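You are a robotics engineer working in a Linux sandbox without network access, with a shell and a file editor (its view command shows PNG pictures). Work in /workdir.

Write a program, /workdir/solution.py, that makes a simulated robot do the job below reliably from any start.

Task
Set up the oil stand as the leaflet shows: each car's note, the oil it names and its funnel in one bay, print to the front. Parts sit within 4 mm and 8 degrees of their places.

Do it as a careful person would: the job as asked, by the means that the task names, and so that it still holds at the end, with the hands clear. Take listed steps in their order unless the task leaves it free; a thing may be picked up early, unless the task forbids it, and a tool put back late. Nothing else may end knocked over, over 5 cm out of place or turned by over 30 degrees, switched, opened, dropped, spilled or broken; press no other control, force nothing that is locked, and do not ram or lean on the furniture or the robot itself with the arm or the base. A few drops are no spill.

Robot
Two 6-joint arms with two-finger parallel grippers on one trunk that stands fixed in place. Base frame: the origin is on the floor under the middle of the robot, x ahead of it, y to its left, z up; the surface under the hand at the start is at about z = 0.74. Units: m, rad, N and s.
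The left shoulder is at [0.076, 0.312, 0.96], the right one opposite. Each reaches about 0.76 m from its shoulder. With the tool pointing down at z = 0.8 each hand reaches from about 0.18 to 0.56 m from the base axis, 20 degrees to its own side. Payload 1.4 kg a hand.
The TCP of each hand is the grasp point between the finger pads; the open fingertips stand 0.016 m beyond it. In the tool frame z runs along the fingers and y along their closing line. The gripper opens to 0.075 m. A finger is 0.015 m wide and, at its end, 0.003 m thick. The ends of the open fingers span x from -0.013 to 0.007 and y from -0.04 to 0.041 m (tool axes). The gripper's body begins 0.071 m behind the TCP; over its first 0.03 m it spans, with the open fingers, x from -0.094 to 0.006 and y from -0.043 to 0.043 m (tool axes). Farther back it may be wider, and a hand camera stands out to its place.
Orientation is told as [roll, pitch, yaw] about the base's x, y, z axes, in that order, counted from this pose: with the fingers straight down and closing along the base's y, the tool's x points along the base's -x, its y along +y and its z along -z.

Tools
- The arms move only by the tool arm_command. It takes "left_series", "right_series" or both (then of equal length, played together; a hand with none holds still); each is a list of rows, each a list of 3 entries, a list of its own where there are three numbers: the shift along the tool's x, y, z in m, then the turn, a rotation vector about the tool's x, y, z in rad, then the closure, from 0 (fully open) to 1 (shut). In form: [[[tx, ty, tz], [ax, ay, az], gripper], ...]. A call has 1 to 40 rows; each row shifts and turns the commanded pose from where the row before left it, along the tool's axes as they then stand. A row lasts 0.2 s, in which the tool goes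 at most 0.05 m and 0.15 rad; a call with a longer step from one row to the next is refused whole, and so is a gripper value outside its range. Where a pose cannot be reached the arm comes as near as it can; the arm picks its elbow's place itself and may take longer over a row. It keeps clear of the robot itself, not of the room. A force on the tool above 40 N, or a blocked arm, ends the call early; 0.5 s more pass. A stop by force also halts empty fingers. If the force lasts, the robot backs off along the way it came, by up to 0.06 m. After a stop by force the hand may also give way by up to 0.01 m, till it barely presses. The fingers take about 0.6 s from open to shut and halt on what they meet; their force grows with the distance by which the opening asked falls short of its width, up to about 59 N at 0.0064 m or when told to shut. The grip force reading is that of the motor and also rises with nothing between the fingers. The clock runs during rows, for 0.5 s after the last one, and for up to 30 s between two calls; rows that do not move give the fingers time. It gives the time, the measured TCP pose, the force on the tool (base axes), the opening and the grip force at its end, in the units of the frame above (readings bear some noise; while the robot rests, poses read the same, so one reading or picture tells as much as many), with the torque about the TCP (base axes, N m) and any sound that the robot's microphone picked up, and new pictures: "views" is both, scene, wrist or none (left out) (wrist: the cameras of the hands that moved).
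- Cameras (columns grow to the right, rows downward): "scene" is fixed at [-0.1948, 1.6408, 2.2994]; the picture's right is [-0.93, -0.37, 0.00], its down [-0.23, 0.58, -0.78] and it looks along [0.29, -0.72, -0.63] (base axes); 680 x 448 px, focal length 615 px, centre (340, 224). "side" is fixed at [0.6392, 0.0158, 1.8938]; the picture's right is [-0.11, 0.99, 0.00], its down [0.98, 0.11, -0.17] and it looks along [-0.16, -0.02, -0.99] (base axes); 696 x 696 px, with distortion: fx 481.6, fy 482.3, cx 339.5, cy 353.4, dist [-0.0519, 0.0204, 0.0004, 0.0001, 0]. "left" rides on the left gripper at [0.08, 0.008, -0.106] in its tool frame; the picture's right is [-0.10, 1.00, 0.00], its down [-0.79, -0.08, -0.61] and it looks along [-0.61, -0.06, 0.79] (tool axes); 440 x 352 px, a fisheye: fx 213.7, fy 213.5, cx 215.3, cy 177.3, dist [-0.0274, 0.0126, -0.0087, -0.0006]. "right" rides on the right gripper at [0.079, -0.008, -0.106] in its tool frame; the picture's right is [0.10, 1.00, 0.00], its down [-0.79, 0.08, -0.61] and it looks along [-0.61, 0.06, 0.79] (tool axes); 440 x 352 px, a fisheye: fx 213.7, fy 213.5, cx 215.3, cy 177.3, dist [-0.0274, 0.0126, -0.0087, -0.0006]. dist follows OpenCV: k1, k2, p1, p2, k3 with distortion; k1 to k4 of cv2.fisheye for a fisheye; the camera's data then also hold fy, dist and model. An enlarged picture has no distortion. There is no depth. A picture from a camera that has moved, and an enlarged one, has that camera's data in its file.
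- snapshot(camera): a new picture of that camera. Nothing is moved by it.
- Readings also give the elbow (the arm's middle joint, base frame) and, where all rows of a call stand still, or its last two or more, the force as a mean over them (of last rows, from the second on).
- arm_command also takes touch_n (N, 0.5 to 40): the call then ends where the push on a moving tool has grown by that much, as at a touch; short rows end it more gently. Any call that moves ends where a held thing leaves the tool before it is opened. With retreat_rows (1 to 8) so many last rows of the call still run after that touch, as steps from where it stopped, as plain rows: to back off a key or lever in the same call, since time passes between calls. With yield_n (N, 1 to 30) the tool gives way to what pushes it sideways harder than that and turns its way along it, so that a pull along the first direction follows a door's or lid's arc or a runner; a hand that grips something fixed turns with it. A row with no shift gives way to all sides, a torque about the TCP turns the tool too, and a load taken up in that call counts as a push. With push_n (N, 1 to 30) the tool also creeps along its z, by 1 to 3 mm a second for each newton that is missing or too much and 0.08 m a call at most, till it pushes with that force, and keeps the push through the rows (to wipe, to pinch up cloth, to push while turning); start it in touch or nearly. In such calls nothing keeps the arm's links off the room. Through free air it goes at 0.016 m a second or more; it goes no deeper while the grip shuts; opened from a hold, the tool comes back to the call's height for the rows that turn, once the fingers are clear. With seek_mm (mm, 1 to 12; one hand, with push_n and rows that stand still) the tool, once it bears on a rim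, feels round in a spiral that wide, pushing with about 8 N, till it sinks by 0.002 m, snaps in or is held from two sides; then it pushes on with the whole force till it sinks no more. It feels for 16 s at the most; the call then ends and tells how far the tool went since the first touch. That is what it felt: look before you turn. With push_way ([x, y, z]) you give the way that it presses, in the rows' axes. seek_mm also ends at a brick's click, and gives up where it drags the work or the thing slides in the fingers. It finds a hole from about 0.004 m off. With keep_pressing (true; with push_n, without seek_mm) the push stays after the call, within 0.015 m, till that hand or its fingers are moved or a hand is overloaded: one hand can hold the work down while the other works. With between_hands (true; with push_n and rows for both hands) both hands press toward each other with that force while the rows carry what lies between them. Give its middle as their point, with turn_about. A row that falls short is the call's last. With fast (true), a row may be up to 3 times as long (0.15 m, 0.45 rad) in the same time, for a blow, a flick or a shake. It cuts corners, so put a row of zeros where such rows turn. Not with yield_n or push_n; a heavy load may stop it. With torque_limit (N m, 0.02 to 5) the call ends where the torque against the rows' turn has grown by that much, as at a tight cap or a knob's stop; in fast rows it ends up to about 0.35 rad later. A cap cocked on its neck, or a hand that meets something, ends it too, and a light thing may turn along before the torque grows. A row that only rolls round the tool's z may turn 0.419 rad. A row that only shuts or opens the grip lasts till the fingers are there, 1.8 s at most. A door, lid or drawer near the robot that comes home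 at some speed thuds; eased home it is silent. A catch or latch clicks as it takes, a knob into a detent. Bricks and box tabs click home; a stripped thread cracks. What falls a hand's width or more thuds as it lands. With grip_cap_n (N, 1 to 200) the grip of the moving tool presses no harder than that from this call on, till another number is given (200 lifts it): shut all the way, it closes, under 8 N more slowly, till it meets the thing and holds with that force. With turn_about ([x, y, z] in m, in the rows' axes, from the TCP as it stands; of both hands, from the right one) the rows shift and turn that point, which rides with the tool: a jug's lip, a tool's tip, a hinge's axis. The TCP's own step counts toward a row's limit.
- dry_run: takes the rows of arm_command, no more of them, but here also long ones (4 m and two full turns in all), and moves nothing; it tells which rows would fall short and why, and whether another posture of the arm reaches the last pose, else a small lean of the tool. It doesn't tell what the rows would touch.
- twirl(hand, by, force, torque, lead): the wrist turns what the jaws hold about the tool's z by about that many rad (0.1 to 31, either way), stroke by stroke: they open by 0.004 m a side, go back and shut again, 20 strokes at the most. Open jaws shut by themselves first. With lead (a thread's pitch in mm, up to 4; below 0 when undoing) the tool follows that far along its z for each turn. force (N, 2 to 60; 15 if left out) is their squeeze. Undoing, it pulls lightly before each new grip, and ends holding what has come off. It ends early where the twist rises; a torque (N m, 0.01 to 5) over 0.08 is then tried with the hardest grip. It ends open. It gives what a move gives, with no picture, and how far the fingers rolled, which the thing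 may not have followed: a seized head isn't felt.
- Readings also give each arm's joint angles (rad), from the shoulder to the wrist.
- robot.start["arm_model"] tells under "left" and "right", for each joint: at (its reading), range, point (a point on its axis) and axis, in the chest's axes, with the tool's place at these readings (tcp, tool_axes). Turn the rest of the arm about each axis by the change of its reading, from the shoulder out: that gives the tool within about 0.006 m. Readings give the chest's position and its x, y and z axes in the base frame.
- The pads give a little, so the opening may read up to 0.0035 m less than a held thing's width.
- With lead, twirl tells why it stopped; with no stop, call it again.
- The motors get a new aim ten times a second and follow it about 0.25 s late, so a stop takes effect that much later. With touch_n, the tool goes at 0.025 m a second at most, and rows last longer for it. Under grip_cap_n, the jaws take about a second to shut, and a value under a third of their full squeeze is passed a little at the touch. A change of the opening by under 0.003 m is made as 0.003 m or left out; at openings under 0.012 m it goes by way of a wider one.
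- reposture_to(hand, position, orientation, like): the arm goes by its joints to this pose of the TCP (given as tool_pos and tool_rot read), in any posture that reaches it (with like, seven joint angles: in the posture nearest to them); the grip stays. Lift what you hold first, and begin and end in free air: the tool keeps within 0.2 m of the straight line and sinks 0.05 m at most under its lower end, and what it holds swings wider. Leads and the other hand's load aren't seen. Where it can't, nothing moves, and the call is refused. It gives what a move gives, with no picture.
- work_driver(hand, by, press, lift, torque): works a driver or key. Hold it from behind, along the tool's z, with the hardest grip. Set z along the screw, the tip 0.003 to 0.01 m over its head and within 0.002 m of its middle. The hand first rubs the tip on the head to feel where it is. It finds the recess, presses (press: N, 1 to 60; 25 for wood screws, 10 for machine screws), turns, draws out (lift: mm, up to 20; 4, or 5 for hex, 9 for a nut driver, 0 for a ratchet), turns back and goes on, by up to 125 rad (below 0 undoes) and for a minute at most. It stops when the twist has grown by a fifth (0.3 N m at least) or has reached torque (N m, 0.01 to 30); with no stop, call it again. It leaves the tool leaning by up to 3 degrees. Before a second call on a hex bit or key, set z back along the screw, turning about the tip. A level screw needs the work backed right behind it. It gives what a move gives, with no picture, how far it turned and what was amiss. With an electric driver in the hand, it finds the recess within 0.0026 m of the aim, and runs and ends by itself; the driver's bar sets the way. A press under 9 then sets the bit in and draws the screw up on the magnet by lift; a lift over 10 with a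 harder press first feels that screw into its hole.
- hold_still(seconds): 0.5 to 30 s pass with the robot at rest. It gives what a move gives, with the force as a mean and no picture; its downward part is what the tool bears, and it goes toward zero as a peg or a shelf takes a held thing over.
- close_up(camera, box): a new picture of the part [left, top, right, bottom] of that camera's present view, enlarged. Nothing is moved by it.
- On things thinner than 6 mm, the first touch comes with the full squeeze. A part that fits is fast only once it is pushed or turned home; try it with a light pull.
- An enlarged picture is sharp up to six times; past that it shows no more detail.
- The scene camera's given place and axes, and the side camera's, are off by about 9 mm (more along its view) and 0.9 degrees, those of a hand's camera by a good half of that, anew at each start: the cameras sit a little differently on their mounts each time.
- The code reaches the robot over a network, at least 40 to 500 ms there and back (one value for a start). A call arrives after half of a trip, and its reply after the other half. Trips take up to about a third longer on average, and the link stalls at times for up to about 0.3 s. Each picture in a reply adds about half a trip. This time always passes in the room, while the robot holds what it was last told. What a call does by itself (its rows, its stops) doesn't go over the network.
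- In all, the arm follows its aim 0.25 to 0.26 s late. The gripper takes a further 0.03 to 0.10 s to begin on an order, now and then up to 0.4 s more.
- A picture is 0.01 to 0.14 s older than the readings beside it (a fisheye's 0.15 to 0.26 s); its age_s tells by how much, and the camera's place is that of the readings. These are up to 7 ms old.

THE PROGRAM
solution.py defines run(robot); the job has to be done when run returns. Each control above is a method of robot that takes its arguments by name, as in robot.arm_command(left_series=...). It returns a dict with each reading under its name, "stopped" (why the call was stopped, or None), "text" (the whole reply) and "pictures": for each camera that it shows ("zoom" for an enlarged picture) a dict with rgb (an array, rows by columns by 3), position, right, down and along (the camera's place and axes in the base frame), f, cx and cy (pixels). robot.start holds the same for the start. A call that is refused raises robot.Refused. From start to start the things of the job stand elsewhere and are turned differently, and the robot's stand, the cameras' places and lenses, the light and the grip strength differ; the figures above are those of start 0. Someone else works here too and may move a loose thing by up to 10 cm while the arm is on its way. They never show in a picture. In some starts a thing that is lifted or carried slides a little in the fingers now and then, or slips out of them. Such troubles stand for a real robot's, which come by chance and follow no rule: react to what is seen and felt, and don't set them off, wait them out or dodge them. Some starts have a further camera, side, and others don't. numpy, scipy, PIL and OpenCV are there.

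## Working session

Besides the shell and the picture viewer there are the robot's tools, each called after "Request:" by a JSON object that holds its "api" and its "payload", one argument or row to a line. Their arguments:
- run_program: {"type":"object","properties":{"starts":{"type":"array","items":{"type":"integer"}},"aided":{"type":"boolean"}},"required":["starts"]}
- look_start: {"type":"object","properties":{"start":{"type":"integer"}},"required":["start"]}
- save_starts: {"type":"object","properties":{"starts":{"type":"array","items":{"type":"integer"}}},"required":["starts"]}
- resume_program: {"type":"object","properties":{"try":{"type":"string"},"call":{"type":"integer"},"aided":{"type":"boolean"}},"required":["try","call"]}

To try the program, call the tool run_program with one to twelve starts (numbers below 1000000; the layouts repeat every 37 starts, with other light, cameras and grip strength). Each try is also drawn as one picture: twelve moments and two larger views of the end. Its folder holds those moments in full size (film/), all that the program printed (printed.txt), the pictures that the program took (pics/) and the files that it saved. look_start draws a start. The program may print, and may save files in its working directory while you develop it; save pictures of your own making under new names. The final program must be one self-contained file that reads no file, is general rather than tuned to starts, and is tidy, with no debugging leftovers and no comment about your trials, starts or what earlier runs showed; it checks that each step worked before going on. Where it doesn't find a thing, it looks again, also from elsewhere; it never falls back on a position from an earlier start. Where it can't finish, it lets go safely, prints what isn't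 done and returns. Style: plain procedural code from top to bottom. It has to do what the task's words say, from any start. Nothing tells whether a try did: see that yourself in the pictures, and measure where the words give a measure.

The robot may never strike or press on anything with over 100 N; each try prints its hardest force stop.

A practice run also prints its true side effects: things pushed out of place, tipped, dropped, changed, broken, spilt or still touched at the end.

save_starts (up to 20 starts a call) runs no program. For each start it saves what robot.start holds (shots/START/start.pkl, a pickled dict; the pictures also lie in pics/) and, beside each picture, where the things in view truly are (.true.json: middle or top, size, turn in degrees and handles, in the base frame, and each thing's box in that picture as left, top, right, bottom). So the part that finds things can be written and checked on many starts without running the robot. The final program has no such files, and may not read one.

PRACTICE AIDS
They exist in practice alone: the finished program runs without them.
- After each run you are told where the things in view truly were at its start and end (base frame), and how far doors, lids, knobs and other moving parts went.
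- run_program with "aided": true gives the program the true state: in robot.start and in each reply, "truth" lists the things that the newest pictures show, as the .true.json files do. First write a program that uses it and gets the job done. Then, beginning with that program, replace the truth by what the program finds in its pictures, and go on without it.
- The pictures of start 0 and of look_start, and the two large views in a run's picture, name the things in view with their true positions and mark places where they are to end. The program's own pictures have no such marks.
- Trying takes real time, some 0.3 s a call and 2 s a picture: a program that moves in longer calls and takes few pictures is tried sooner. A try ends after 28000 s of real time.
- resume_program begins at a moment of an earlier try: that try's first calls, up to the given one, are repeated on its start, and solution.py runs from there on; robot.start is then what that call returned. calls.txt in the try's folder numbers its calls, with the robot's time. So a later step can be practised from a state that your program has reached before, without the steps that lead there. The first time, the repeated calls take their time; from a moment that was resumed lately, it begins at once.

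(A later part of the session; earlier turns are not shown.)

```bash
cd /workdir; for s in 51 52 53 55; do echo == $s; ./pr 035_start$s 'PLAN|SETB|MOVED|STOP|DONE|Error' | cut -c1-170; done
```

```text
== 51
PLAN call 28 drip tray set w2 cost 1.6 right yaw 90 lean 25 y -29 to [49.5 0 11.7 0 -3 0.]
PLAN call 52 funnel rail set w40 cost 0.7 left yaw -90 lean 40 y 9 to [49.5 0 108.9 0 -4 0.]
 STOP call 61 stopped in row 7 (left hand): the held thing left the tool; the commanded pose is now the measured one
SETBACK call 61 the left arm ended early: stopped in row 7 (left hand): the held thing left the tool; the commanded pose is now the measured one
PLAN call 72 funnel rail set w40 cost 0.7 right yaw 90 lean 45 y -19 to [49.5 0 108.4 0 0 0.]
PLAN call 102 orange funnel set w56 cost 2.4 right yaw 105 lean 85 y 11 to [49.5 78 33 0 0 -60.]
PLAN call 133 orange funnel twist w56 cost 0.4 right yaw 60 lean 50 y 7 to [49.5 78 33 0 0 0.]
PLAN call 155 green bottle stop w30 cost 3.6 right yaw 10 lean 32 y 1 to [-190 -15 0 0 0 0.]
PLAN call 183 blue funnel set w56 cost 1.5 right yaw 110 lean 60 y 9 to [49.5 0 33 0 0 -30.]
PLAN call 210 blue funnel twist w56 cost 0.2 right yaw 45 lean 35 y 4 to [49.5 0 33 0 0 0.]
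PLAN call 227 grey bottle stop w30 cost 4.6 right yaw 150 lean 64 y 4 to [-145 75 0 0 0 -60.]
PLAN call 251 green funnel set w56 cost 1.7 right yaw -90 lean -70 y 12 to [49.5 -78 33 0 0 0.]
MOVED 258 small green funnel [-85.5 -232 20.] 147.0 at 257 -> [-84.5 -232 20.] 143.0 81
PLAN call 282 grey bottle set w30 cost 0.3 left yaw -10 lean 24 y -1 to [-10.5 78 10.4 0 0 0.]
PLAN call 308 blue bottle set w30 cost 1.5 left yaw -50 lean 56 y -6 to [-10.5 0 10.4 0 0 0.]
PLAN call 332 green bottle set w30 cost 0.4 right yaw 30 lean 24 y 2 to [-10.5 -78 10.4 0 0 0.]
PLAN call 359 orange note set w2 cost 0.7 left yaw -90 lean 30 y 9 to [-60.5 78 10.4 0 -6.5 0.]
PLAN call 385 blue note set w2 cost 0.8 left yaw -90 lean 30 y 9 to [-60.5 0 10.4 0 -6.5 0.]
PLAN call 412 green note set w2 cost 0.9 left yaw -90 lean 30 y -1 to [-60.5 -78 10.4 0 -6.5 0.]
SETBACK call 468 a part has left its place
PLAN call 468 green note set w2 cost 0.8 right yaw 90 lean 35 y -9 to [-60.5 -78 10.4 0 -6.5 0.]
SETBACK call 519 a part has left its place
PLAN call 519 orange funnel twist w56 cost 0.2 left yaw -45 lean 30 y -3 to [49.5 78 33 0 0 0.]
PLAN call 535 blue funnel twist w56 cost 0.3 left yaw -45 lean 35 y -4 to [49.5 0 33 0 0 0.]
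== 52
PLAN call 39 drip tray set w2 cost 0.9 left yaw -90 lean 10 y -1 to [49.5 0 11.7 0 -3 0.]
PLAN call 63 funnel rail set w40 cost 0.7 left yaw -90 lean 35 y 9 to [49.5 0 108.9 0 -4 0.]
PLAN call 87 orange funnel set w56 cost 2.2 right yaw 105 lean 90 y 12 to [49.5 78 33 0 0 -60.]
PLAN call 114 orange funnel twist w56 cost 0.5 left yaw 45 lean 45 y 5 to [49.5 78 33 0 0 0.]
PLAN call 130 orange funnel twist w56 cost 0.2 left yaw -45 lean 30 y -3 to [49.5 78 33 0 0 0.]
PLAN call 146 grey bottle stop w30 cost 4.6 left yaw -170 lean 40 y -1 to [-190 -15 0 0 0 60.]
PLAN call 169 blue funnel set w56 cost 1.8 right yaw 115 lean 60 y 9 to [49.5 0 33 0 0 -60.]
PLAN call 197 blue funnel twist w56 cost 0.6 right yaw 85 lean 55 y 9 to [49.5 0 33 0 0 0.]
PLAN call 214 green funnel set w56 cost 2.2 right yaw -115 lean -65 y 11 to [49.5 -78 33 0 0 30.]
PLAN call 240 green funnel twist w56 cost 0.4 right yaw 45 lean 40 y 4 to [49.5 -78 33 0 0 0.]
PLAN call 259 grey bottle set w30 cost 0.4 left yaw -50 lean 32 y -3 to [-10.5 78 10.4 0 0 0.]
PLAN call 284 blue bottle set w30 cost 0.8 left yaw 30 lean 24 y 2 to [-10.5 0 10.4 0 0 0.]
PLAN call 305 green bottle stop w30 cost 5.4 right yaw -50 lean 80 y -7 to [-145 75 0 0 0 90.]
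PLAN call 328 green bottle set w30 cost 0.4 right yaw -0 lean 32 y 0 to [-10.5 -78 10.4 0 0 0.]
 STOP call 336 stopped in row 8 (right hand): the held thing left the tool; the commanded pose is now the measured one
SETBACK call 336 the right arm ended early: stopped in row 8 (right hand): the held thing left the tool; the commanded pose is now the measured one
PLAN call 346 green bottle set w30 cost 0.4 left yaw -50 lean 32 y -3 to [-10.5 -78 10.4 0 0 0.]
PLAN call 373 orange note set w2 cost 0.7 left yaw 90 lean -20 y 11 to [-60.5 78 10.4 0 -6.5 0.]
PLAN call 401 blue note set w2 cost 0.9 left yaw -90 lean 20 y -1 to [-60.5 0 10.4 0 -6.5 0.]
 STOP call 411 stopped in row 6 (left hand): the held thing left the tool; the commanded pose is now the measured one
SETBACK call 411 the left arm ended early: stopped in row 6 (left hand): the held thing left the tool; the commanded pose is now the measured one
PLAN call 420 blue note stop w68 cost 6.1 left yaw -0 lean 50 y -0 to [-202 -39.2 1 46.7 80.9 -46.7]
 STOP call 426 stopped in row 1 (left hand): the force on the tool passed its limit at 40 N (the readings are from after the stop); the commanded pose is now the measured
SETBACK call 426 the left arm ended early: stopped in row 1 (left hand): the force on the tool passed its limit at 40 N (the readings are from after the stop); the comman
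PLAN call 433 blue note stop w48 cost 6.4 left yaw 45 lean 0 y 1 to [-124.2 -27 1 -110.4 29.6 110.4]
PLAN call 458 blue note set w68 cost 1.5 right yaw -0 lean 65 y 0 to [-60.5 0 10.4 0 4 0.]
SETBACK call 520 the blue note does not go into its place
PLAN call 538 blue note set w68 cost 2.5 right yaw -0 lean 60 y 0 to [-60.5 0 10.4 0 4 0.]
PLAN call 568 green note set w2 cost 0.9 left yaw -90 lean 20 y 9 to [-60.5 -78 10.4 0 -6.5 0.]
SETBACK call 618 a part has left its place
PLAN call 618 blue note set w68 cost 1.4 left yaw -0 lean 60 y 0 to [-60.5 0 10.4 0 0 0.]
MOVED 624 blue oil note [-58.5 1 34.] -90.0 at 623 -> [-57.5 -2 39.] -91.0 12
SETBACK call 624 the fingers missed the blue note
PLAN call 635 blue note stop w68 cost 8.9 left yaw -0 lean 70 y 0 to [-133 50.8 1 90.7 52.4 -90.7]
MOVED 641 blue oil note [-57.5 -2 39.] -91.0 at 640 -> [-46.5 10 40.] -91.0 36
SETBACK call 641 the fingers missed the blue note
PLAN call 655 blue note stop w68 cost 8.7 right yaw -0 lean 85 y 0 to [-124.2 -27 1 -110.4 29.6 110.4]
SETBACK call 663 the fingers missed the blue note
PLAN call 670 blue note stop w68 cost 8.6 left yaw -0 lean 85 y 0 to [-202 -84.2 1 46.7 80.9 -46.7]
MOVED 677 orange oil note [-56.5 79 34.] -90.0 at 676 -> [-55.5 73 41.] -91.0 19
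SETBACK call 677 the fingers missed the blue note
MOVED 678 orange oil note [-55.5 73 41.] -91.0 at 677 -> [-63.5 81 41.] -89.0 15
MOVED 679 orange oil note [-63.5 81 41.] -89.0 at 678 -> [-60.5 76 39.] -89.0 9
MOVED 680 orange oil note [-60.5 76 39.] -89.0 at 679 -> [-58.5 97 42.] -90.0 16
PLAN call 685 blue note stop w68 cost 9.4 right yaw -0 lean 80 y 0 to [-124.2 -27 1 -110.4 29.6 110.4]
 STOP call 693 stopped in row 11 (right hand): the held thing left the tool; the commanded pose is now the measured one
SETBACK call 693 the right arm ended early: stopped in row 11 (right hand): the held thing left the tool; the commanded pose is now the measured one
PLAN call 703 blue note stop w68 cost 6.7 left yaw -180 lean -70 y -0 to [-124.2 -27 1 -110.4 29.6 110.4]
 STOP call 712 stopped in row 14 (left hand): the held thing left the tool; the commanded pose is now the measured one
SETBACK call 712 the left arm ended early: stopped in row 14 (left hand): the held thing left the tool; the commanded pose is now the measured one
PLAN call 723 blue note set w68 cost 2.4 right yaw -0 lean 60 y 0 to [-60.5 0 10.4 0 4 0.]
MOVED 727 blue oil note [-140.5 -14 1.] 62.0 at 726 -> [-132.5 58 1.] 62.0 90
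SETBACK call 728 the blue note is not where it was
PLAN call 737 blue note set w68 cost 3.5 right yaw -0 lean 60 y 0 to [-60.5 0 10.4 0 0 0.]
SETBACK call 800 the blue note does not go into its place
PLAN call 819 blue note set w68 cost 4.8 right yaw -0 lean 60 y 0 to [-60.5 0 10.4 0 4 0.]
SETBACK call 877 the blue note does not go into its place
PLAN call 897 blue note set w68 cost 5.8 right yaw -0 lean 65 y 0 to [-60.5 0 10.4 0 4 0.]
SETBACK call 957 the blue note does not go into its place
PLAN call 978 blue note set w68 cost 6.8 right yaw -0 lean 60 y 0 to [-60.5 0 10.4 0 4 0.]
 STOP call 1005 stopped in row 5 (right hand): the held thing left the tool; the commanded pose is now the measured one
SETBACK call 1005 the right arm ended early: stopped in row 5 (right hand): the held thing left the tool; the commanded pose is now the measured one
PLAN call 1017 green note set w2 cost 0.9 right yaw 90 lean 35 y -9 to [-60.5 -78 10.4 0 -6.5 0.]
SETBACK call 1076 a part has left its place
PLAN call 1076 orange note set w68 cost 1.0 right yaw -0 lean 60 y 0 to [-60.5 78 10.4 0 0 0.]
MOVED 1082 orange oil note [-58.5 97 42.] -90.0 at 1081 -> [-58.5 78 34.] -90.0 6
SETBACK call 1082 the fingers missed the orange note
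== 53
PLAN call 28 drip tray set w2 cost 0.3 left yaw -90 lean 5 y -1 to [49.5 0 10.4 0 0 0.]
PLAN call 52 funnel rail drag w0 cost 0.7 right yaw 74 lean -5 y 0 to [-172.8 -155.3 0.1 0 0 -1.5]
PLAN call 66 funnel rail set w40 cost 0.3 left yaw -90 lean 25 y -1 to [49.5 0 108.4 0 0 0.]
PLAN call 92 orange funnel set w56 cost 2.2 right yaw 100 lean 85 y 12 to [49.5 78 33 0 0 -60.]
PLAN call 117 orange funnel twist w56 cost 0.2 left yaw 45 lean 30 y 3 to [49.5 78 33 0 0 0.]
PLAN call 134 blue bottle stop w30 cost 3.9 left yaw -30 lean 24 y -2 to [-145 -15 0 0 0 -60.]
PLAN call 154 blue funnel set w56 cost 1.0 right yaw 105 lean 55 y 8 to [49.5 0 33 0 0 -30.]
PLAN call 183 blue funnel twist w56 cost 0.3 right yaw 65 lean 45 y 6 to [49.5 0 33 0 0 0.]
PLAN call 201 green funnel set w56 cost 1.4 right yaw -105 lean -70 y 12 to [49.5 -78 33 0 0 30.]
SETBACK call 223 the right arm does not get the green funnel over its place
PLAN call 243 green funnel set w56 cost 2.4 right yaw -105 lean -70 y 12 to [49.5 -78 33 0 0 30.]
PLAN call 273 green funnel twist w56 cost 0.3 left yaw -60 lean 25 y -3 to [49.5 -78 33 0 0 0.]
PLAN call 288 green funnel twist w56 cost 0.2 right yaw 50 lean 30 y 3 to [49.5 -78 33 0 0 0.]
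PLAN call 304 grey bottle set w30 cost 0.4 left yaw -30 lean 24 y -2 to [-10.5 78 10.4 0 0 0.]
PLAN call 325 blue bottle set w30 cost 0.3 left yaw -20 lean 24 y -1 to [-10.5 0 10.4 0 0 0.]
PLAN call 347 green bottle set w30 cost 0.7 right yaw -20 lean 56 y -2 to [-10.5 -78 10.4 0 0 0.]
PLAN call 375 orange note set w2 cost 0.4 left yaw 90 lean -20 y 11 to [-60.5 78 10.4 0 -6.5 0.]
PLAN call 403 blue note set w2 cost 1.0 left yaw -90 lean 5 y -1 to [-60.5 0 10.4 0 -6.5 0.]
PLAN call 431 green note set w2 cost 1.1 left yaw -90 lean 20 y -1 to [-60.5 -78 10.4 0 -6.5 0.]
== 55
PLAN call 27 drip tray set w2 cost 2.1 left yaw -90 lean 25 y 29 to [49.5 0 11.7 0 -3 0.]
PLAN call 53 funnel rail set w40 cost 3.0 left yaw -90 lean 45 y 19 to [49.3 0 109.9 0 -12 0.]
SETBACK call 105 the funnel rail does not go into its place
PLAN call 122 funnel rail set w40 cost 3.2 right yaw 90 lean 45 y -19 to [49.3 0 109.9 0 -12 0.]
 STOP call 131 stopped in row 8 (right hand): the held thing left the tool; the commanded pose is now the measured one
SETBACK call 131 the right arm ended early: stopped in row 8 (right hand): the held thing left the tool; the commanded pose is now the measured one
PLAN call 141 funnel rail set w40 cost 3.3 right yaw 90 lean 45 y -49 to [49.4 0 109.4 0 -8 0.]
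 STOP call 151 stopped in row 8 (right hand): the held thing left the tool; the commanded pose is now the measured one
SETBACK call 151 the right arm ended early: stopped in row 8 (right hand): the held thing left the tool; the commanded pose is now the measured one
PLAN call 161 funnel rail set w40 cost 3.6 left yaw -90 lean 40 y -1 to [49.3 0 109.9 0 -12 0.]
SETBACK call 205 the funnel rail does not go into its place
PLAN call 224 funnel rail set w40 cost 3.8 left yaw 90 lean -25 y 31 to [49.3 0 109.9 0 -12 0.]
SETBACK call 270 the funnel rail does not go into its place
PLAN call 289 funnel rail set w40 cost 3.9 left yaw -90 lean 40 y 39 to [49.3 0 109.9 0 -12 0.]
SETBACK call 331 the funnel rail does not go into its place
PLAN call 349 funnel rail set w40 cost 4.3 right yaw 90 lean 45 y -59 to [49.4 0 109.4 0 -8 0.]
PLAN call 379 grey bottle stop w30 cost 4.5 left yaw -70 lean 56 y -7 to [-145 -15 0 0 0 0.]
PLAN call 400 orange funnel set w56 cost 2.2 right yaw 105 lean 90 y 12 to [49.5 78 33 0 0 -60.]
PLAN call 425 orange funnel twist w56 cost 1.0 right yaw 70 lean 60 y 9 to [49.5 78 33 0 0 0.]
PLAN call 446 blue funnel set w56 cost 2.6 right yaw 115 lean 85 y 11 to [49.5 0 33 0 0 -60.]
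PLAN call 472 blue funnel twist w56 cost 0.5 right yaw 70 lean 55 y 8 to [49.5 0 33 0 0 0.]
MOVED 478 small orange funnel [48.5 72 105.] -93.0 at 477 -> [48.5 74 105.] -79.0 7
MOVED 479 small orange funnel [48.5 74 105.] -79.0 at 478 -> [49.5 74 104.] -71.0 4
PLAN call 493 green funnel set w56 cost 3.0 right yaw 75 lean 90 y 12 to [49.5 -78 33 0 0 0.]
PLAN call 521 grey bottle set w30 cost 0.4 left yaw -20 lean 24 y -1 to [-10.5 78 10.4 0 0 0.]
PLAN call 546 blue bottle stop w30 cost 3.8 left yaw 100 lean 48 y 6 to [-190 -15 0 -0 -0 -90.]
PLAN call 566 blue bottle set w30 cost 0.4 left yaw -10 lean 32 y -1 to [-10.5 0 10.4 0 0 0.]
PLAN call 589 green bottle set w30 cost 1.9 right yaw 150 lean -16 y -1 to [-10.5 -78 10.4 0 0 0.]
PLAN call 615 orange note set w2 cost 0.7 left yaw 90 lean -20 y 11 to [-60.5 78 10.4 0 -6.5 0.]
PLAN call 644 blue note set w2 cost 0.9 left yaw -90 lean 30 y 9 to [-60.5 0 10.4 0 -6.5 0.]
PLAN call 672 green note set w2 cost 1.6 left yaw -90 lean 20 y -1 to [-60.5 -78 10.4 0 -6.5 0.]
SETBACK call 720 a part has left its place
PLAN call 720 orange funnel twist w56 cost 0.3 left yaw -45 lean 40 y -4 to [49.5 78 33 0 0 0.]
```

```bash
cd /workdir && ./pr 035_start55 | awk '$1>=53 && $1<=122 || $1>=349 && $1<=379 || /PLAN call (53|122|349)/' | grep -v "^PLAN call [4-9][0-9][0-9]\|^SETB\|^MOVED\|^STOP\|^The\|^CPU" | cut -c1-200 | head -70
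```

```text
 53 189 find drip tray m 0.74/0.74/257 at [48.8 -0.7 19.] r [-0.6 -1 0.5] true [48.5 -0 19.] yaw -90 tilt 0
PLAN call 53 funnel rail set w40 cost 3.0 left yaw -90 lean 45 y 19 to [49.3 0 109.9 0 -12 0.]
 57 218 pre-grasp funnel rail m 0.86/0.86/71 at [-219.9 30.1 6.4] r [0 0 4.3] true [-219.5 31 6.] yaw -85 tilt 0
 60 224 gripped funnel rail miss [1 -0.8 0.3] [0 -0.3 0.1] w 39.1 F [0.4 -0.1 1.8] g 55
 63 233 in hand funnel rail m 0.95/0.95/45 at [46 0.1 155.1] r [-0.1 -11.3 -0.] d [0.1 -0 -0.8 0.5 -0.1 -0.6] stand 0.72 true [46.5 -1 155.] yaw -90 tilt 11
 67 242 hover funnel rail miss [1.6 2.8 -0.6] [0.1 0 0.3] w 39.1 F [3.6 -1 -1.2] g 55
 68 243 in hand funnel rail m 0.93/0.96/45 at [49.7 1.5 139.9] r [0.5 -12.2 -0.2] d [0 -0 -0 -0 0 0.1] stand 0.68 true [50.5 2 139.] yaw -90 tilt 12
 72 252 hover funnel rail miss [0.9 0.3 1.1] [0 -0.1 0.] w 39.1 F [0.5 -0.1 -1.3] g 55
 73 254 down 1 funnel rail miss [-0.2 -0.6 12.8] [-0.4 -0.2 -0.4] w 39.1 F [1.3 1.5 2.4] g 55
 75 268 down 9 funnel rail miss [-0.3 -0.6 11.6] [-0.5 -0.2 -0.3] w 39.1 F [-0.4 0.7 0.9] g 55
 76 270 bottom funnel rail miss [-0.4 -1.3 10.2] [-0.7 -0.3 -0.4] w 39.1 F [0.8 1.2 3.9] g 55
 77 271 in hand funnel rail m 0.95/0.97/45 at [47.9 -0.2 126.7] r [-0.9 -12.3 -0.2] d [0.1 0 -0 0.1 0 0.] stand 0.55 true [48.5 -0 127.] yaw -90 tilt 12
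 79 274 in hand funnel rail m 0.91/0.91/45 at [48.2 0.3 159.] r [-0.9 -11.9 -0.1] d [-0.1 -0 0 -0 -0 0.1] stand 0.70 true [48.5 -0 159.] yaw -90 tilt 12
 83 282 hover funnel rail miss [1.2 1.8 2.7] [-0.1 -0.1 0.3] w 38.9 F [-2.5 0.2 -1.6] g 55
 84 283 in hand funnel rail m 0.91/0.93/45 at [48.7 -0.4 143.3] r [0.2 -12.1 -0.] d [0 0 0 0 0 -0.] stand 0.68 true [49.5 -0 143.] yaw -90 tilt 12
 88 292 hover funnel rail miss [0.1 -1 2.4] [-0.1 -0.2 0.1] w 38.9 F [3.1 -0.9 -0.9] g 54
 89 294 down 1 funnel rail miss [0.6 -0 12.4] [-0.6 -0.2 -0.2] w 38.9 F [-1.8 0.6 0.5] g 55
 91 309 down 9 funnel rail miss [0.3 -0.4 9.8] [0.1 -0.2 -0.2] w 38.9 F [-1.3 -0.5 0.6] g 55
 92 310 bottom funnel rail miss [0.3 0.5 8.9] [0 -0.1 -0.2] w 38.9 F [-1.3 2.2 4.] g 55
 93 311 in hand funnel rail m 0.96/0.96/45 at [48.2 0.5 124.7] r [-0.1 -12 -0.1] d [0.1 0 -0 0.1 0.2 0.] stand 0.52 true [48.5 -0 125.] yaw -90 tilt 12
 95 314 in hand funnel rail m 0.91/0.91/45 at [47.3 0.6 158.2] r [-0.2 -11.7 -0.2] d [-0.1 -0 0 -0.1 -0.1 0.1] stand 0.72 true [47.5 -0 158.] yaw -90 tilt 12
 97 318 hover funnel rail miss [-0 -0.4 1.3] [0.2 0.1 -0.1] w 38.9 F [-2.6 0.3 -1.1] g 55
 98 319 in hand funnel rail m 0.93/0.93/45 at [49.5 0.2 142.5] r [0.4 -12 0.] d [0.1 -0 -0 -0 0 0.] stand 0.68 true [50.5 1 142.] yaw -90 tilt 12
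 99 322 hover funnel rail miss [-0.3 -0.6 0.7] [-0.1 0.2 0.1] w 38.9 F [-1 -0.1 -1.1] g 55
100 323 down 1 funnel rail miss [0.1 0.5 12.1] [-0.5 -0.3 -0.3] w 38.9 F [1.2 -0.1 -0.4] g 55
102 338 down 9 funnel rail miss [0.4 0.1 11.6] [-0.7 -0.4 -0.2] w 38.9 F [0.5 1.5 2.1] g 54
103 339 bottom funnel rail miss [-0.1 -1.1 10.9] [-0.8 -0.7 -0.4] w 38.9 F [-2.2 3.6 4.4] g 55
104 340 in hand funnel rail m 0.91/0.96/45 at [47.8 -0.3 127.2] r [-0.8 -12.6 -0.2] d [0.1 0 -0 0.1 0 -0.] stand 0.56 true [48.5 -0 127.] yaw -90 tilt 13
109 354 in hand funnel rail m 0.96/0.96/45 at [-218.9 28.1 31.7] r [-0.4 0.3 4.4] d [0 0 -0 -0 0 -0.] stand 0.75 true [-219.5 29 31.] yaw -85 tilt 1
112 360 hover funnel rail miss [0.2 -0.1 0.] [-0.1 -0.1 0.1] w 38.9 F [1.2 0 -1.2] g 55
113 361 in hand funnel rail m 0.91/0.97/45 at [-220.3 30 13.7] r [0 -0.2 4.3] d [-0.1 -0 0 -0 -0.1 0.1] stand 0.25 true [-219.5 31 14.] yaw -85 tilt 1
116 367 hover funnel rail miss [0.2 -0 0.8] [-0 -0.3 -0.2] w 38.9 F [-0.8 0.6 -1.1] g 55
117 369 bottom funnel rail miss [0.8 0.8 -0.8] [-0.1 0.2 0.1] w 38.9 F [-1 0.5 2.3] g 55
118 370 in hand funnel rail m 0.97/0.97/45 at [-219.3 30.6 5.5] r [0.1 0.1 4.3] d [-0.1 -0 -0 -0 0.1 0.] stand 0.00 true [-220.5 31 6.] yaw -86 tilt 0
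122 376 find funnel rail m 0.93/0.93/80 at [-220.1 30.6 6.5] r [0.1 0 4.4] true [-219.5 31 6.] yaw -86 tilt 0
PLAN call 122 funnel rail set w40 cost 3.2 right yaw 90 lean 45 y -19 to [49.3 0 109.9 0 -12 0.]
349 983 find funnel rail m 0.96/0.96/291 at [-135.1 41.3 5.9] r [0.1 -0.3 0.4] true [-135.5 41 6.] yaw -90 tilt 0
PLAN call 349 funnel rail set w40 cost 4.3 right yaw 90 lean 45 y -59 to [49.4 0 109.4 0 -8 0.]
352 1004 pre-grasp funnel rail m 0.96/0.96/57 at [-134.9 40.7 6.] r [-0 0.1 0.2] true [-135.5 41 6.] yaw -90 tilt 0
355 1009 gripped funnel rail miss [0.4 0.4 -0.2] [-0.1 -0 -0.2] w 39.4 F [-0.9 -0.9 1.2] g 55
358 1019 in hand funnel rail m 0.70/0.95/22 at [48.6 -0.3 155.2] r [0.1 -8.3 0.8] d [-0.1 -0.2 0.1 -0.5 0.1 -0.7] stand 0.64 true [47.5 2 155.] yaw -89 tilt 8
362 1027 hover funnel rail miss [-1.1 -0.5 -2.9] [0 0.2 -0.] w 39.4 F [-3.3 -0.7 -2.1] g 55
363 1028 in hand funnel rail m 0.68/0.95/22 at [48.8 -2.5 136.7] r [-0.2 -8 -0.1] d [0.1 -0 -0.1 0.1 -0 -0.1] stand 0.67 true [48.5 -0 136.] yaw -90 tilt 8
365 1032 hover funnel rail miss [0.4 0 1.1] [-0 0.1 -0.1] w 39.4 F [0.7 0.1 0.] g 55
366 1034 down 1 funnel rail miss [0.2 -0.7 14.9] [0.2 -0.8 -0.2] w 39.4 F [0.1 -1.3 2.3] g 56
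368 1051 down 9 funnel rail miss [-0.4 -1.5 8.7] [0.1 -0.5 -0.1] w 39.4 F [0.5 -0.4 0.] g 55
369 1052 bottom funnel rail miss [0.2 -1 7.2] [0.2 -0.6 -0.] w 39.4 F [0.5 -2.4 3.4] g 55
370 1053 in hand funnel rail m 0.54/0.95/17 at [49.3 -1.9 122.7] r [-0.2 -8.4 -0.1] d [0.2 -0 -0.1 -0.1 0.5 0.1] stand 0.67 true [49.5 -0 123.] yaw -90 tilt 8
374 1058 find funnel rail m 0.97/0.97/55 at [49.6 -1.7 114.4] r [0 0 -0.1] true [49.5 -0 114.] yaw -90 tilt 0
376 1066 find funnel rail m 0.97/0.97/242 at [49.5 -0.6 114.2] r [0.2 -0.7 0.] true [49.5 -0 114.] yaw -90 tilt 0
379 1089 find funnel rail m 0.93/0.93/425 at [49.3 -0.9 114.4] r [0.3 -1.1 0.1] true [49.5 -0 114.] yaw -90 tilt 0
```

```bash
cd /workdir && cat > rng <<'E'
#!/bin/bash
# rng run from to
/workdir/pr $1 | awk -v a=$2 -v b=$3 '{n=$1; if($1=="PLAN"||$1=="STOP"||$1=="SETBACK")n=$3; if($1=="MOVED")n=$2; if(n+0>=a&&n+0<=b)print}' | cut -c1-${4:-190}
E
chmod +x rng; ./rng 035_start53 201 304
```

```text
201 618 find blue funnel m 0.64/0.71/138 at [50.1 -4.8 105.8] r [-0.8 0.6 -2.8] true [49.5 -5 105.] yaw -90 tilt 0
PLAN call 201 green funnel set w56 cost 1.4 right yaw -105 lean -70 y 12 to [49.5 -78 33 0 0 30.]
205 643 pre-grasp green funnel m 0.63/0.72/125 at [-84.4 -234.6 20.5] r [22.1 105.8 -126.] true [-85.5 -232 20.] yaw 147 tilt 81
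208 650 gripped green funnel miss [0.3 -0.7 -0.9] [-0.2 -0.1 -0.3] w 53.0 F [1 -0.8 0.2] g 14
212 669 in hand green funnel m 0.40/0.59/40 at [51.6 -83.6 213.8] r [-1.4 0.8 25.] d [-1.6 0.6 1.4 -4.3 -1.3 3.] stand 0.00 true [50.5 -80 213.] yaw -65 tilt 1
216 680 hover green funnel miss [-0.3 0.4 2.8] [0.1 0.1 0.1] w 52.7 F [1.5 -0.7 -0.6] g 12
217 681 in hand green funnel m 0.44/0.57/44 at [49.4 -73.6 198.8] r [5.2 -0.4 30.2] d [-3.3 -0.6 3.2 -0.3 4.9 -0.8] stand 0.00 true [50.5 -80 201.] yaw -60 tilt 2
219 689 watched green funnel m 0.44/0.61/107 at [51.7 -79.9 201.1] r [1 -1 29.3] d [-1.4 -0.7 1.2 -1.1 0.8 -0.7] stand 0.00 true [50.5 -80 201.] yaw -60 tilt 2
223 700 hover green funnel miss [9.4 3 -4.2] [2.1 -6.2 -0.1] w 52.7 F [-0.4 0.2 0.3] g 12
SETBACK call 223 the right arm does not get the green funnel over its place
229 725 in hand green funnel m 0.54/0.71/38 at [-90.9 -238.1 39.8] r [19 105.9 -128.8] d [0.6 0 0.7 -0.3 -0 0.3] stand 0.00 true [-94.5 -239 43.] yaw 151 tilt 80
232 732 hover green funnel miss [0.3 0.4 0.5] [-0.2 -0 -0.] w 52.7 F [1.7 0 -0.6] g 13
233 733 in hand green funnel m 0.50/0.72/36 at [-83.4 -234.4 29.6] r [22.9 106.3 -125.9] d [0 0 -0.1 0.2 -0.5 0.5] stand 0.00 true [-87.5 -235 32.] yaw 157 tilt 81
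235 739 hover green funnel miss [-0.2 -0.6 -0.4] [0 0 0.] w 52.7 F [0 0.3 0.6] g 12
236 740 bottom green funnel miss [-0.5 0.9 -2.1] [0.1 0 0.1] w 52.7 F [0.4 0.2 1.2] g 12
237 741 in hand green funnel m 0.47/0.67/32 at [-84.8 -233.3 18.5] r [22.2 106.1 -125.9] d [-0.4 0 0.3 0.1 -0.1 0.2] stand 0.00 true [-88.5 -235 21.] yaw 156 tilt 80
241 748 find green funnel m 0.69/0.75/121 at [-84.9 -237.1 20.5] r [19.6 105.3 -124.4] true [-86.5 -235 20.] yaw 150 tilt 81
243 755 find green funnel m 0.51/0.54/221 at [-84.9 -237 20.5] r [19.7 105.3 -124.4] true [-86.5 -235 20.] yaw 150 tilt 81
PLAN call 243 green funnel set w56 cost 2.4 right yaw -105 lean -70 y 12 to [49.5 -78 33 0 0 30.]
246 773 pre-grasp green funnel m 0.65/0.72/123 at [-88 -235.7 20.4] r [19.2 105.2 -124.1] true [-86.5 -235 20.] yaw 150 tilt 81
249 780 gripped green funnel miss [-1 0.3 -1.2] [0.2 0.3 -0.1] w 52.7 F [-0.7 0 -0.1] g 12
253 798 in hand green funnel m 0.36/0.56/43 at [54.2 -87.9 215.4] r [-2.9 -0.8 24.7] d [0.1 0.3 -1.1 -5 -2.9 1.4] stand 0.00 true [50.5 -82 212.] yaw -66 tilt 0
255 805 watched green funnel m 0.55/0.68/114 at [51.3 -82.5 211.5] r [0.3 0.2 29.] d [-2.6 -0.3 1.9 -0.5 0.3 0.9] stand 0.00 true [50.5 -82 212.] yaw -66 tilt 0
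259 815 hover green funnel miss [0.2 -0.3 1.7] [-0.1 -0.1 -0.1] w 52.7 F [1 -0.2 0.1] g 12
260 816 in hand green funnel m 0.42/0.61/39 at [53.6 -85.5 204.2] r [-1.5 -0.7 23.8] d [1.9 0.1 -1.9 -5.9 -1.4 1.5] stand 0.00 true [52.5 -83 202.] yaw -65 tilt 1
261 818 watched green funnel m 0.54/0.68/101 at [52.7 -83.3 202.3] r [-0.5 -0.4 29.4] d [0.5 -0.1 -0.4 -0.6 -0.3 -0.1] stand 0.00 true [52.5 -83 202.] yaw -65 tilt 1
264 826 hover green funnel miss [0 -0.3 -0.7] [0.2 -0.2 -0.] w 52.7 F [2.2 -1 0.4] g 11
265 827 down 1 green funnel miss [0.4 -0.4 78.] [0 -0.4 -0.2] w 52.7 F [0.9 -0.7 0.2] g 13
266 831 bottom green funnel miss [-0.2 -0.1 0.] [0.1 -0.3 0.] w 52.7 F [-0.4 0 -0.3] g 12
267 832 in hand green funnel m 0.27/0.55/38 at [49.4 -74.2 102.3] r [6 0.7 26.1] d [-1.5 0.6 1.5 -3.4 5.9 2.1] stand 0.40 true [52.5 -82 105.] yaw -64 tilt 1
268 835 watched green funnel m 0.39/0.66/63 at [51.8 -82.9 104.] r [0.6 -0.6 27.9] d [-0.4 -0.8 -1.1 -2.1 0.5 0.5] stand 0.40 true [52.5 -82 105.] yaw -64 tilt 1
273 843 find green funnel m 0.45/0.66/130 at [52.2 -82.7 103.] r [0.3 -0 24.5] true [52.5 -83 105.] yaw -65 tilt 1
PLAN call 273 green funnel twist w56 cost 0.3 left yaw -60 lean 25 y -3 to [49.5 -78 33 0 0 0.]
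277 858 pre-grasp green funnel m 0.68/0.74/103 at [51.4 -83.3 104.9] r [-0.3 -0.4 20.7] true [52.5 -83 105.] yaw -65 tilt 1
280 865 gripped green funnel miss [2 -0 -2.4] [0.1 -0 0.2] w 53.7 F [1.5 0 2.3] g 8
282 869 in hand green funnel m 0.78/0.78/61 at [48.2 -82.9 108.] r [-0.3 0.7 1.5] d [0.1 0.1 -1.2 -0.1 -0.1 -1.3] stand 0.75 true [48.5 -84 107.] yaw -86 tilt 1
284 872 bottom green funnel miss [-0.1 0.3 0.1] [-0.1 -0.1 -0.1] w 53.7 F [-0.3 -0.5 2.5] g 7
288 878 find green funnel m 0.87/0.90/65 at [49.5 -81.8 105.] r [0.6 0.1 3.7] true [50.5 -83 105.] yaw -87 tilt 1
PLAN call 288 green funnel twist w56 cost 0.2 right yaw 50 lean 30 y 3 to [49.5 -78 33 0 0 0.]
292 893 pre-grasp green funnel m 0.70/0.80/94 at [49.9 -82.9 104.6] r [-0.2 0.2 2.1] true [50.5 -83 105.] yaw -87 tilt 1
296 901 gripped green funnel miss [0.3 1.6 0.5] [-0.1 -0.5 -0.3] w 53.2 F [-0.5 -1.7 -0.9] g 7
298 903 in hand green funnel m 0.72/0.72/84 at [48.8 -81.7 109.4] r [0.1 1 -0.1] d [-0.2 -0 0 -0.6 0.6 0.3] stand 0.71 true [49.5 -82 109.] yaw -89 tilt 1
300 906 bottom green funnel miss [0.3 1.2 0.7] [0.2 -0 0.1] w 53.2 F [-0.4 -1.5 0.6] g 7
304 912 find green funnel m 0.70/0.75/98 at [50.2 -81.8 104.1] r [0.1 0.6 0.1] true [49.5 -83 105.] yaw -88 tilt 0
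PLAN call 304 grey bottle set w30 cost 0.4 left yaw -30 lean 24 y -2 to [-10.5 78 10.4 0 0 0.]
```

```bash
cd /workdir && ./rng 035_start51 430 553
```

```text
430 1092 hover green note miss [0.3 -0.1 1.3] [-0.4 -0.1 -0.1] w 1.4 F [-0.6 0.2 0.] g 32
431 1094 down 1 green note miss [-0.1 0.5 2.4] [0.1 -0 0.] w 1.4 F [-1.7 1.2 0.] g 31
432 1098 bottom green note miss [1 -0.2 0.7] [-0.1 0.3 -0.1] w 1.4 F [-1.4 1 1.9] g 32
433 1099 in hand green note m 0.00/0.00/0 at [-62.7 -79.2 35.3] r [-0.1 -6.2 -0.2] d [-0 0 -0 -0 -0 -0.] stand 0.61 true [-62.5 -78 34.] yaw -90 tilt 6
434 1100 watched green note m 0.10/0.47/50 at [-62.8 -79.1 35.7] r [-0.6 -6.3 -0.4] d [0.1 -0 -0.5 -0 -0.5 0.2] stand 0.61 true [-62.5 -78 34.] yaw -90 tilt 6
439 1106 find green note m 0.56/0.58/111 at [-62.4 -78.6 34.9] r [1 -5.7 0.7] true [-62.5 -78 34.] yaw -90 tilt 6
445 1132 find orange funnel m 0.42/0.72/162 at [48.3 72.4 105.] r [-1.5 2.5 3.3] true [49.5 72 105.] yaw -86 tilt 3
445 1132 find blue funnel m 0.40/0.68/160 at [48 -5.8 105.1] r [-0.8 2.8 1.5] true [49.5 -5 105.] yaw -87 tilt 2
445 1132 find green funnel m 0.79/0.82/106 at [48.6 -81.9 105.] r [2.3 1 1.6] true [49.5 -83 105.] yaw -89 tilt 2
447 1136 find green funnel m 0.53/0.78/155 at [48.7 -82.5 104.8] r [1.9 1 0.4] true [49.5 -83 105.] yaw -89 tilt 2
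447 1136 find grey bottle m 0.47/0.53/202 at [-11.7 77.8 83.1] r [0.8 -0.2 -2.5] true [-10.5 77 83.] yaw -90 tilt 0
447 1136 find blue bottle m 0.43/0.50/173 at [-9.6 -1 84.2] r [0.2 -1.6 -1.3] true [-9.5 -1 83.] yaw -90 tilt 0
447 1136 find green bottle m 0.47/0.51/176 at [-10.6 -78.2 84.1] r [-0.2 -1 -3.4] true [-10.5 -78 83.] yaw -92 tilt 0
447 1136 find orange note m 0.11/0.47/73 at [-74.6 215.5 28.] r [-0 0 0.] true [-62.5 79 34.] yaw -90 tilt 6
449 1146 find orange note m 0.09/0.37/92 at [-74.6 215.6 28.] r [-0 0 0.] true [-62.5 79 34.] yaw -90 tilt 6
452 1160 find orange note m 0.36/0.55/176 at [-63.9 78.9 36.8] r [-4.5 -7.5 -0.4] true [-62.5 79 34.] yaw -90 tilt 6
455 1175 find orange note m 0.64/0.64/213 at [-63.3 78.3 35.2] r [-0.9 -7.8 -0.3] true [-62.5 79 34.] yaw -90 tilt 6
455 1175 find blue note m 0.15/0.55/70 at [-61.6 0.7 34.9] r [-1.5 -6 0.1] true [-62.5 1 34.] yaw -90 tilt 6
457 1181 find blue note m 0.39/0.79/158 at [-61.6 -1.9 32.4] r [0.3 -4.2 0.2] true [-62.5 1 34.] yaw -90 tilt 6
460 1195 find blue note m 0.77/0.77/170 at [-62 -1.4 32.7] r [-0.2 -3.9 0.] true [-62.5 1 34.] yaw -90 tilt 6
463 1209 find blue note m 0.66/0.66/222 at [-63 -0 33.7] r [-0.7 -1.9 -0.6] true [-62.5 1 34.] yaw -90 tilt 6
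463 1209 find green note m 0.55/0.55/71 at [-62.9 -76.6 37.8] r [0.2 -5.8 -3.2] true [-62.5 -78 34.] yaw -90 tilt 6
465 1213 find green note m 0.76/0.76/127 at [-63.4 -79.8 42.] r [1.4 -9.4 0.5] true [-62.5 -78 34.] yaw -90 tilt 6
468 1224 find green note m 0.76/0.76/127 at [-63.4 -79.8 42.] r [1.4 -9.4 0.5] true [-62.5 -78 34.] yaw -90 tilt 6
SETBACK call 468 a part has left its place
PLAN call 468 green note set w2 cost 0.8 right yaw 90 lean 35 y -9 to [-60.5 -78 10.4 0 -6.5 0.]
472 1239 pre-grasp green note m 0.24/0.88/23 at [-62.5 -80.2 41.1] r [1.8 -10 1.5] true [-62.5 -78 34.] yaw -90 tilt 6
477 1248 gripped green note miss [-0.8 -0.6 -1.4] [-0 0.7 -1.1] w 0.7 F [-0.2 -0.5 0.7] g 51
480 1251 in hand green note m 0.85/0.93/47 at [-62.8 -76.5 67.1] r [0.6 -7 0.2] d [-0.4 -0.3 0.1 0.2 -0.7 -0.2] stand 0.69 true [-62.5 -76 60.] yaw -90 tilt 7
482 1258 watched green note m 0.79/0.79/157 at [-62.6 -75.9 62.3] r [-1.6 -6.7 0.5] d [0.6 -0.2 4.4 -0.3 1.5 -0.3] stand 0.69 true [-62.5 -75 60.] yaw -90 tilt 7
483 1260 hover green note miss [-0 0.6 1.7] [-0.2 -0 0.3] w 0.7 F [-1.3 0.2 -0.2] g 51
484 1261 in hand green note m 0.62/0.62/51 at [-64.9 -78.5 58.7] r [8.8 -6.3 1.3] d [0.4 -0 0.2 -0.3 -0.1 -0.5] stand 0.69 true [-64.5 -77 57.] yaw -89 tilt 11
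485 1262 watched green note m 0.72/0.72/153 at [-65 -77.8 58.] r [7.5 -6.3 1.3] d [-0.5 0 1.2 -0.4 1.2 -0.5] stand 0.69 true [-64.5 -77 57.] yaw -89 tilt 11
487 1266 hover green note miss [0.6 -0.8 0.3] [0.1 -0 0.] w 0.7 F [0.7 0.4 0.6] g 50
488 1267 down 1 green note miss [0.3 0.6 10.9] [0.5 0.1 -0.1] w 0.7 F [-1.3 -0.2 4.7] g 51
489 1274 down 9 green note miss [1.7 2.5 11.4] [0.9 -0.8 0.3] w 0.7 F [-0.6 -0.8 3.3] g 51
490 1283 down 9 green note miss [0.2 0.7 10.7] [0.9 -0.2 0.1] w 0.7 F [-2 -1.3 4.1] g 51
492 1286 in hand green note m 0.98/0.98/48 at [-63.1 -77.2 83.2] r [10 -6.8 -0.] d [0.1 -0 0.1 0.2 0 0.4] stand 0.71 true [-62.5 -77 82.] yaw -89 tilt 13
493 1286 watched green note m 0.84/0.84/158 at [-63.1 -75.9 83.5] r [11.1 -6.8 -0.1] d [-0.3 0 0.9 0.3 -1 0.5] stand 0.71 true [-62.5 -77 82.] yaw -89 tilt 13
494 1288 hover green note miss [0.5 -0.6 -0.5] [0.1 0.2 -0.1] w 0.7 F [0.1 -0.5 0.8] g 51
495 1289 in hand green note m 0.42/0.88/50 at [-62.8 -79.7 56.3] r [8 -6.7 -0.6] d [1.2 -0.2 0.3 0.9 1.1 0.4] stand 0.71 true [-63.5 -80 57.] yaw -89 tilt 11
496 1290 watched green note m 0.67/0.79/157 at [-62.8 -79.7 56.6] r [9.4 -6.6 -0.7] d [2 -0.2 -0 0.9 -0.3 0.7] stand 0.71 true [-63.5 -80 56.] yaw -89 tilt 11
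498 1294 hover green note miss [-0.7 0.3 -0.9] [0.1 -0.2 0.2] w 0.7 F [1.4 -0.5 0.1] g 51
499 1295 down 1 green note miss [1.3 -0.6 6.] [0.3 0.4 -0.5] w 0.7 F [0.2 -0.7 0.] g 51
500 1300 bottom green note miss [1.2 0.2 0.7] [0.6 0.3 -0.4] w 0.7 F [-0.3 -0.1 0.2] g 51
501 1300 in hand green note m 0.00/0.00/0 at [-61.8 -78.1 34.6] r [0.5 -6.2 -0.6] d [-0 -0 -0 0 0 0.] stand 0.69 true [-62.5 -78 35.] yaw -90 tilt 6
502 1301 watched green note m 0.18/0.38/68 at [-62.5 -77.8 35.4] r [1.1 -5.7 -0.] d [-0.3 0.1 -0.5 -0.7 -0.7 -0.2] stand 0.69 true [-62.5 -78 35.] yaw -90 tilt 6
507 1307 find green note m 0.51/0.51/109 at [-62.6 -80.6 36.2] r [-1.1 -8.4 0.7] true [-62.5 -78 34.] yaw -90 tilt 6
513 1330 find orange funnel m 0.41/0.74/78 at [49.5 72 103.7] r [-2.8 2.3 3.] true [49.5 72 105.] yaw -86 tilt 3
513 1330 find blue funnel m 0.47/0.70/106 at [49.1 -4.5 104.6] r [0.2 2.3 3.7] true [49.5 -5 105.] yaw -87 tilt 2
513 1330 find green funnel m 0.76/0.83/108 at [50.2 -82.8 103.2] r [1.5 0.7 0.7] true [49.5 -83 105.] yaw -89 tilt 2
513 1330 find grey bottle m 0.40/0.51/146 at [-9.8 78.3 82.] r [0.2 -1.2 1.2] true [-10.5 77 83.] yaw -90 tilt 0
513 1330 find blue bottle m 0.50/0.53/140 at [-9.3 -1 82.9] r [-0.5 -0.5 0.3] true [-9.5 -1 83.] yaw -90 tilt 0
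513 1330 find green bottle m 0.61/0.61/194 at [-10.2 -77.8 82.9] r [-0.2 -0.2 -1.6] true [-10.5 -78 83.] yaw -92 tilt 0
513 1330 find orange note m 0.42/0.79/71 at [-62.6 79.4 34.4] r [-0 -0 0.2] true [-62.5 79 34.] yaw -90 tilt 6
515 1339 find orange note m 0.39/0.86/161 at [-64.5 78.5 36.1] r [-0.3 -7.3 -0.2] true [-62.5 79 34.] yaw -90 tilt 6
515 1339 find blue note m 0.31/0.52/71 at [-62.8 -0.2 34.4] r [0 -0 -0.] true [-62.5 1 34.] yaw -90 tilt 6
517 1344 find blue note m 0.36/0.48/158 at [-62.5 1.2 33.2] r [1 -0.7 0.] true [-62.5 1 34.] yaw -90 tilt 6
517 1344 find green note m 0.73/0.73/71 at [-63.6 -80.8 36.7] r [-0.7 -7.5 0.3] true [-62.5 -78 34.] yaw -90 tilt 6
519 1349 find green note m 0.64/0.67/162 at [-62.6 -79.9 37.] r [1.8 -10 -0.1] true [-62.5 -78 34.] yaw -90 tilt 6
SETBACK call 519 a part has left its place
PLAN call 519 orange funnel twist w56 cost 0.2 left yaw -45 lean 30 y -3 to [49.5 78 33 0 0 0.]
523 1361 pre-grasp orange funnel m 0.51/0.78/104 at [49.5 72.4 104.8] r [-1.2 1.4 6.8] true [49.5 72 105.] yaw -86 tilt 3
527 1368 gripped orange funnel miss [1.2 -2.4 -1.6] [0.1 -0.5 0.1] w 52.5 F [0.1 0.2 0.2] g 9
529 1370 in hand orange funnel m 0.75/0.76/77 at [49.8 72.8 109.] r [1.2 0 -0.2] d [-1.3 -0 0.3 -0.8 0.7 1.2] stand 0.75 true [49.5 73 109.] yaw -92 tilt 1
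531 1373 bottom orange funnel miss [-0.2 -1.4 0.3] [-0.1 -0 -0.2] w 52.5 F [1 1 0.3] g 10
535 1377 find orange funnel m 0.61/0.85/102 at [49.3 73.2 104.9] r [0.2 -0.3 1.] true [49.5 73 105.] yaw -92 tilt 0
PLAN call 535 blue funnel twist w56 cost 0.3 left yaw -45 lean 35 y -4 to [49.5 0 33 0 0 0.]
538 1381 pre-grasp blue funnel m 0.50/0.68/89 at [48.9 -4.1 104.8] r [1.4 1.8 4.8] true [49.5 -5 105.] yaw -86 tilt 2
542 1388 gripped blue funnel miss [-0.2 0.1 -2.5] [0.2 -0 0.2] w 52.2 F [0 0.3 0.] g 10
544 1390 in hand blue funnel m 0.74/0.75/53 at [49.6 -4.4 108.] r [0.4 -0.8 -0.] d [-0.9 0 -0.9 -0.6 -0.8 0.9] stand 0.70 true [49.5 -5 107.] yaw -91 tilt 1
546 1393 bottom blue funnel miss [-0 -0.3 0.4] [0.1 -0.1 -0.2] w 52.2 F [-0.7 0 1.6] g 9
550 1398 find blue funnel m 0.61/0.72/72 at [48.9 -4 105.2] r [2.6 1.2 2.1] true [49.5 -5 105.] yaw -91 tilt 1
553 1412 find blue funnel m 0.35/0.69/128 at [49.3 -5.7 104.5] r [-0.2 0.5 -2.] true [49.5 -5 105.] yaw -91 tilt 1
```

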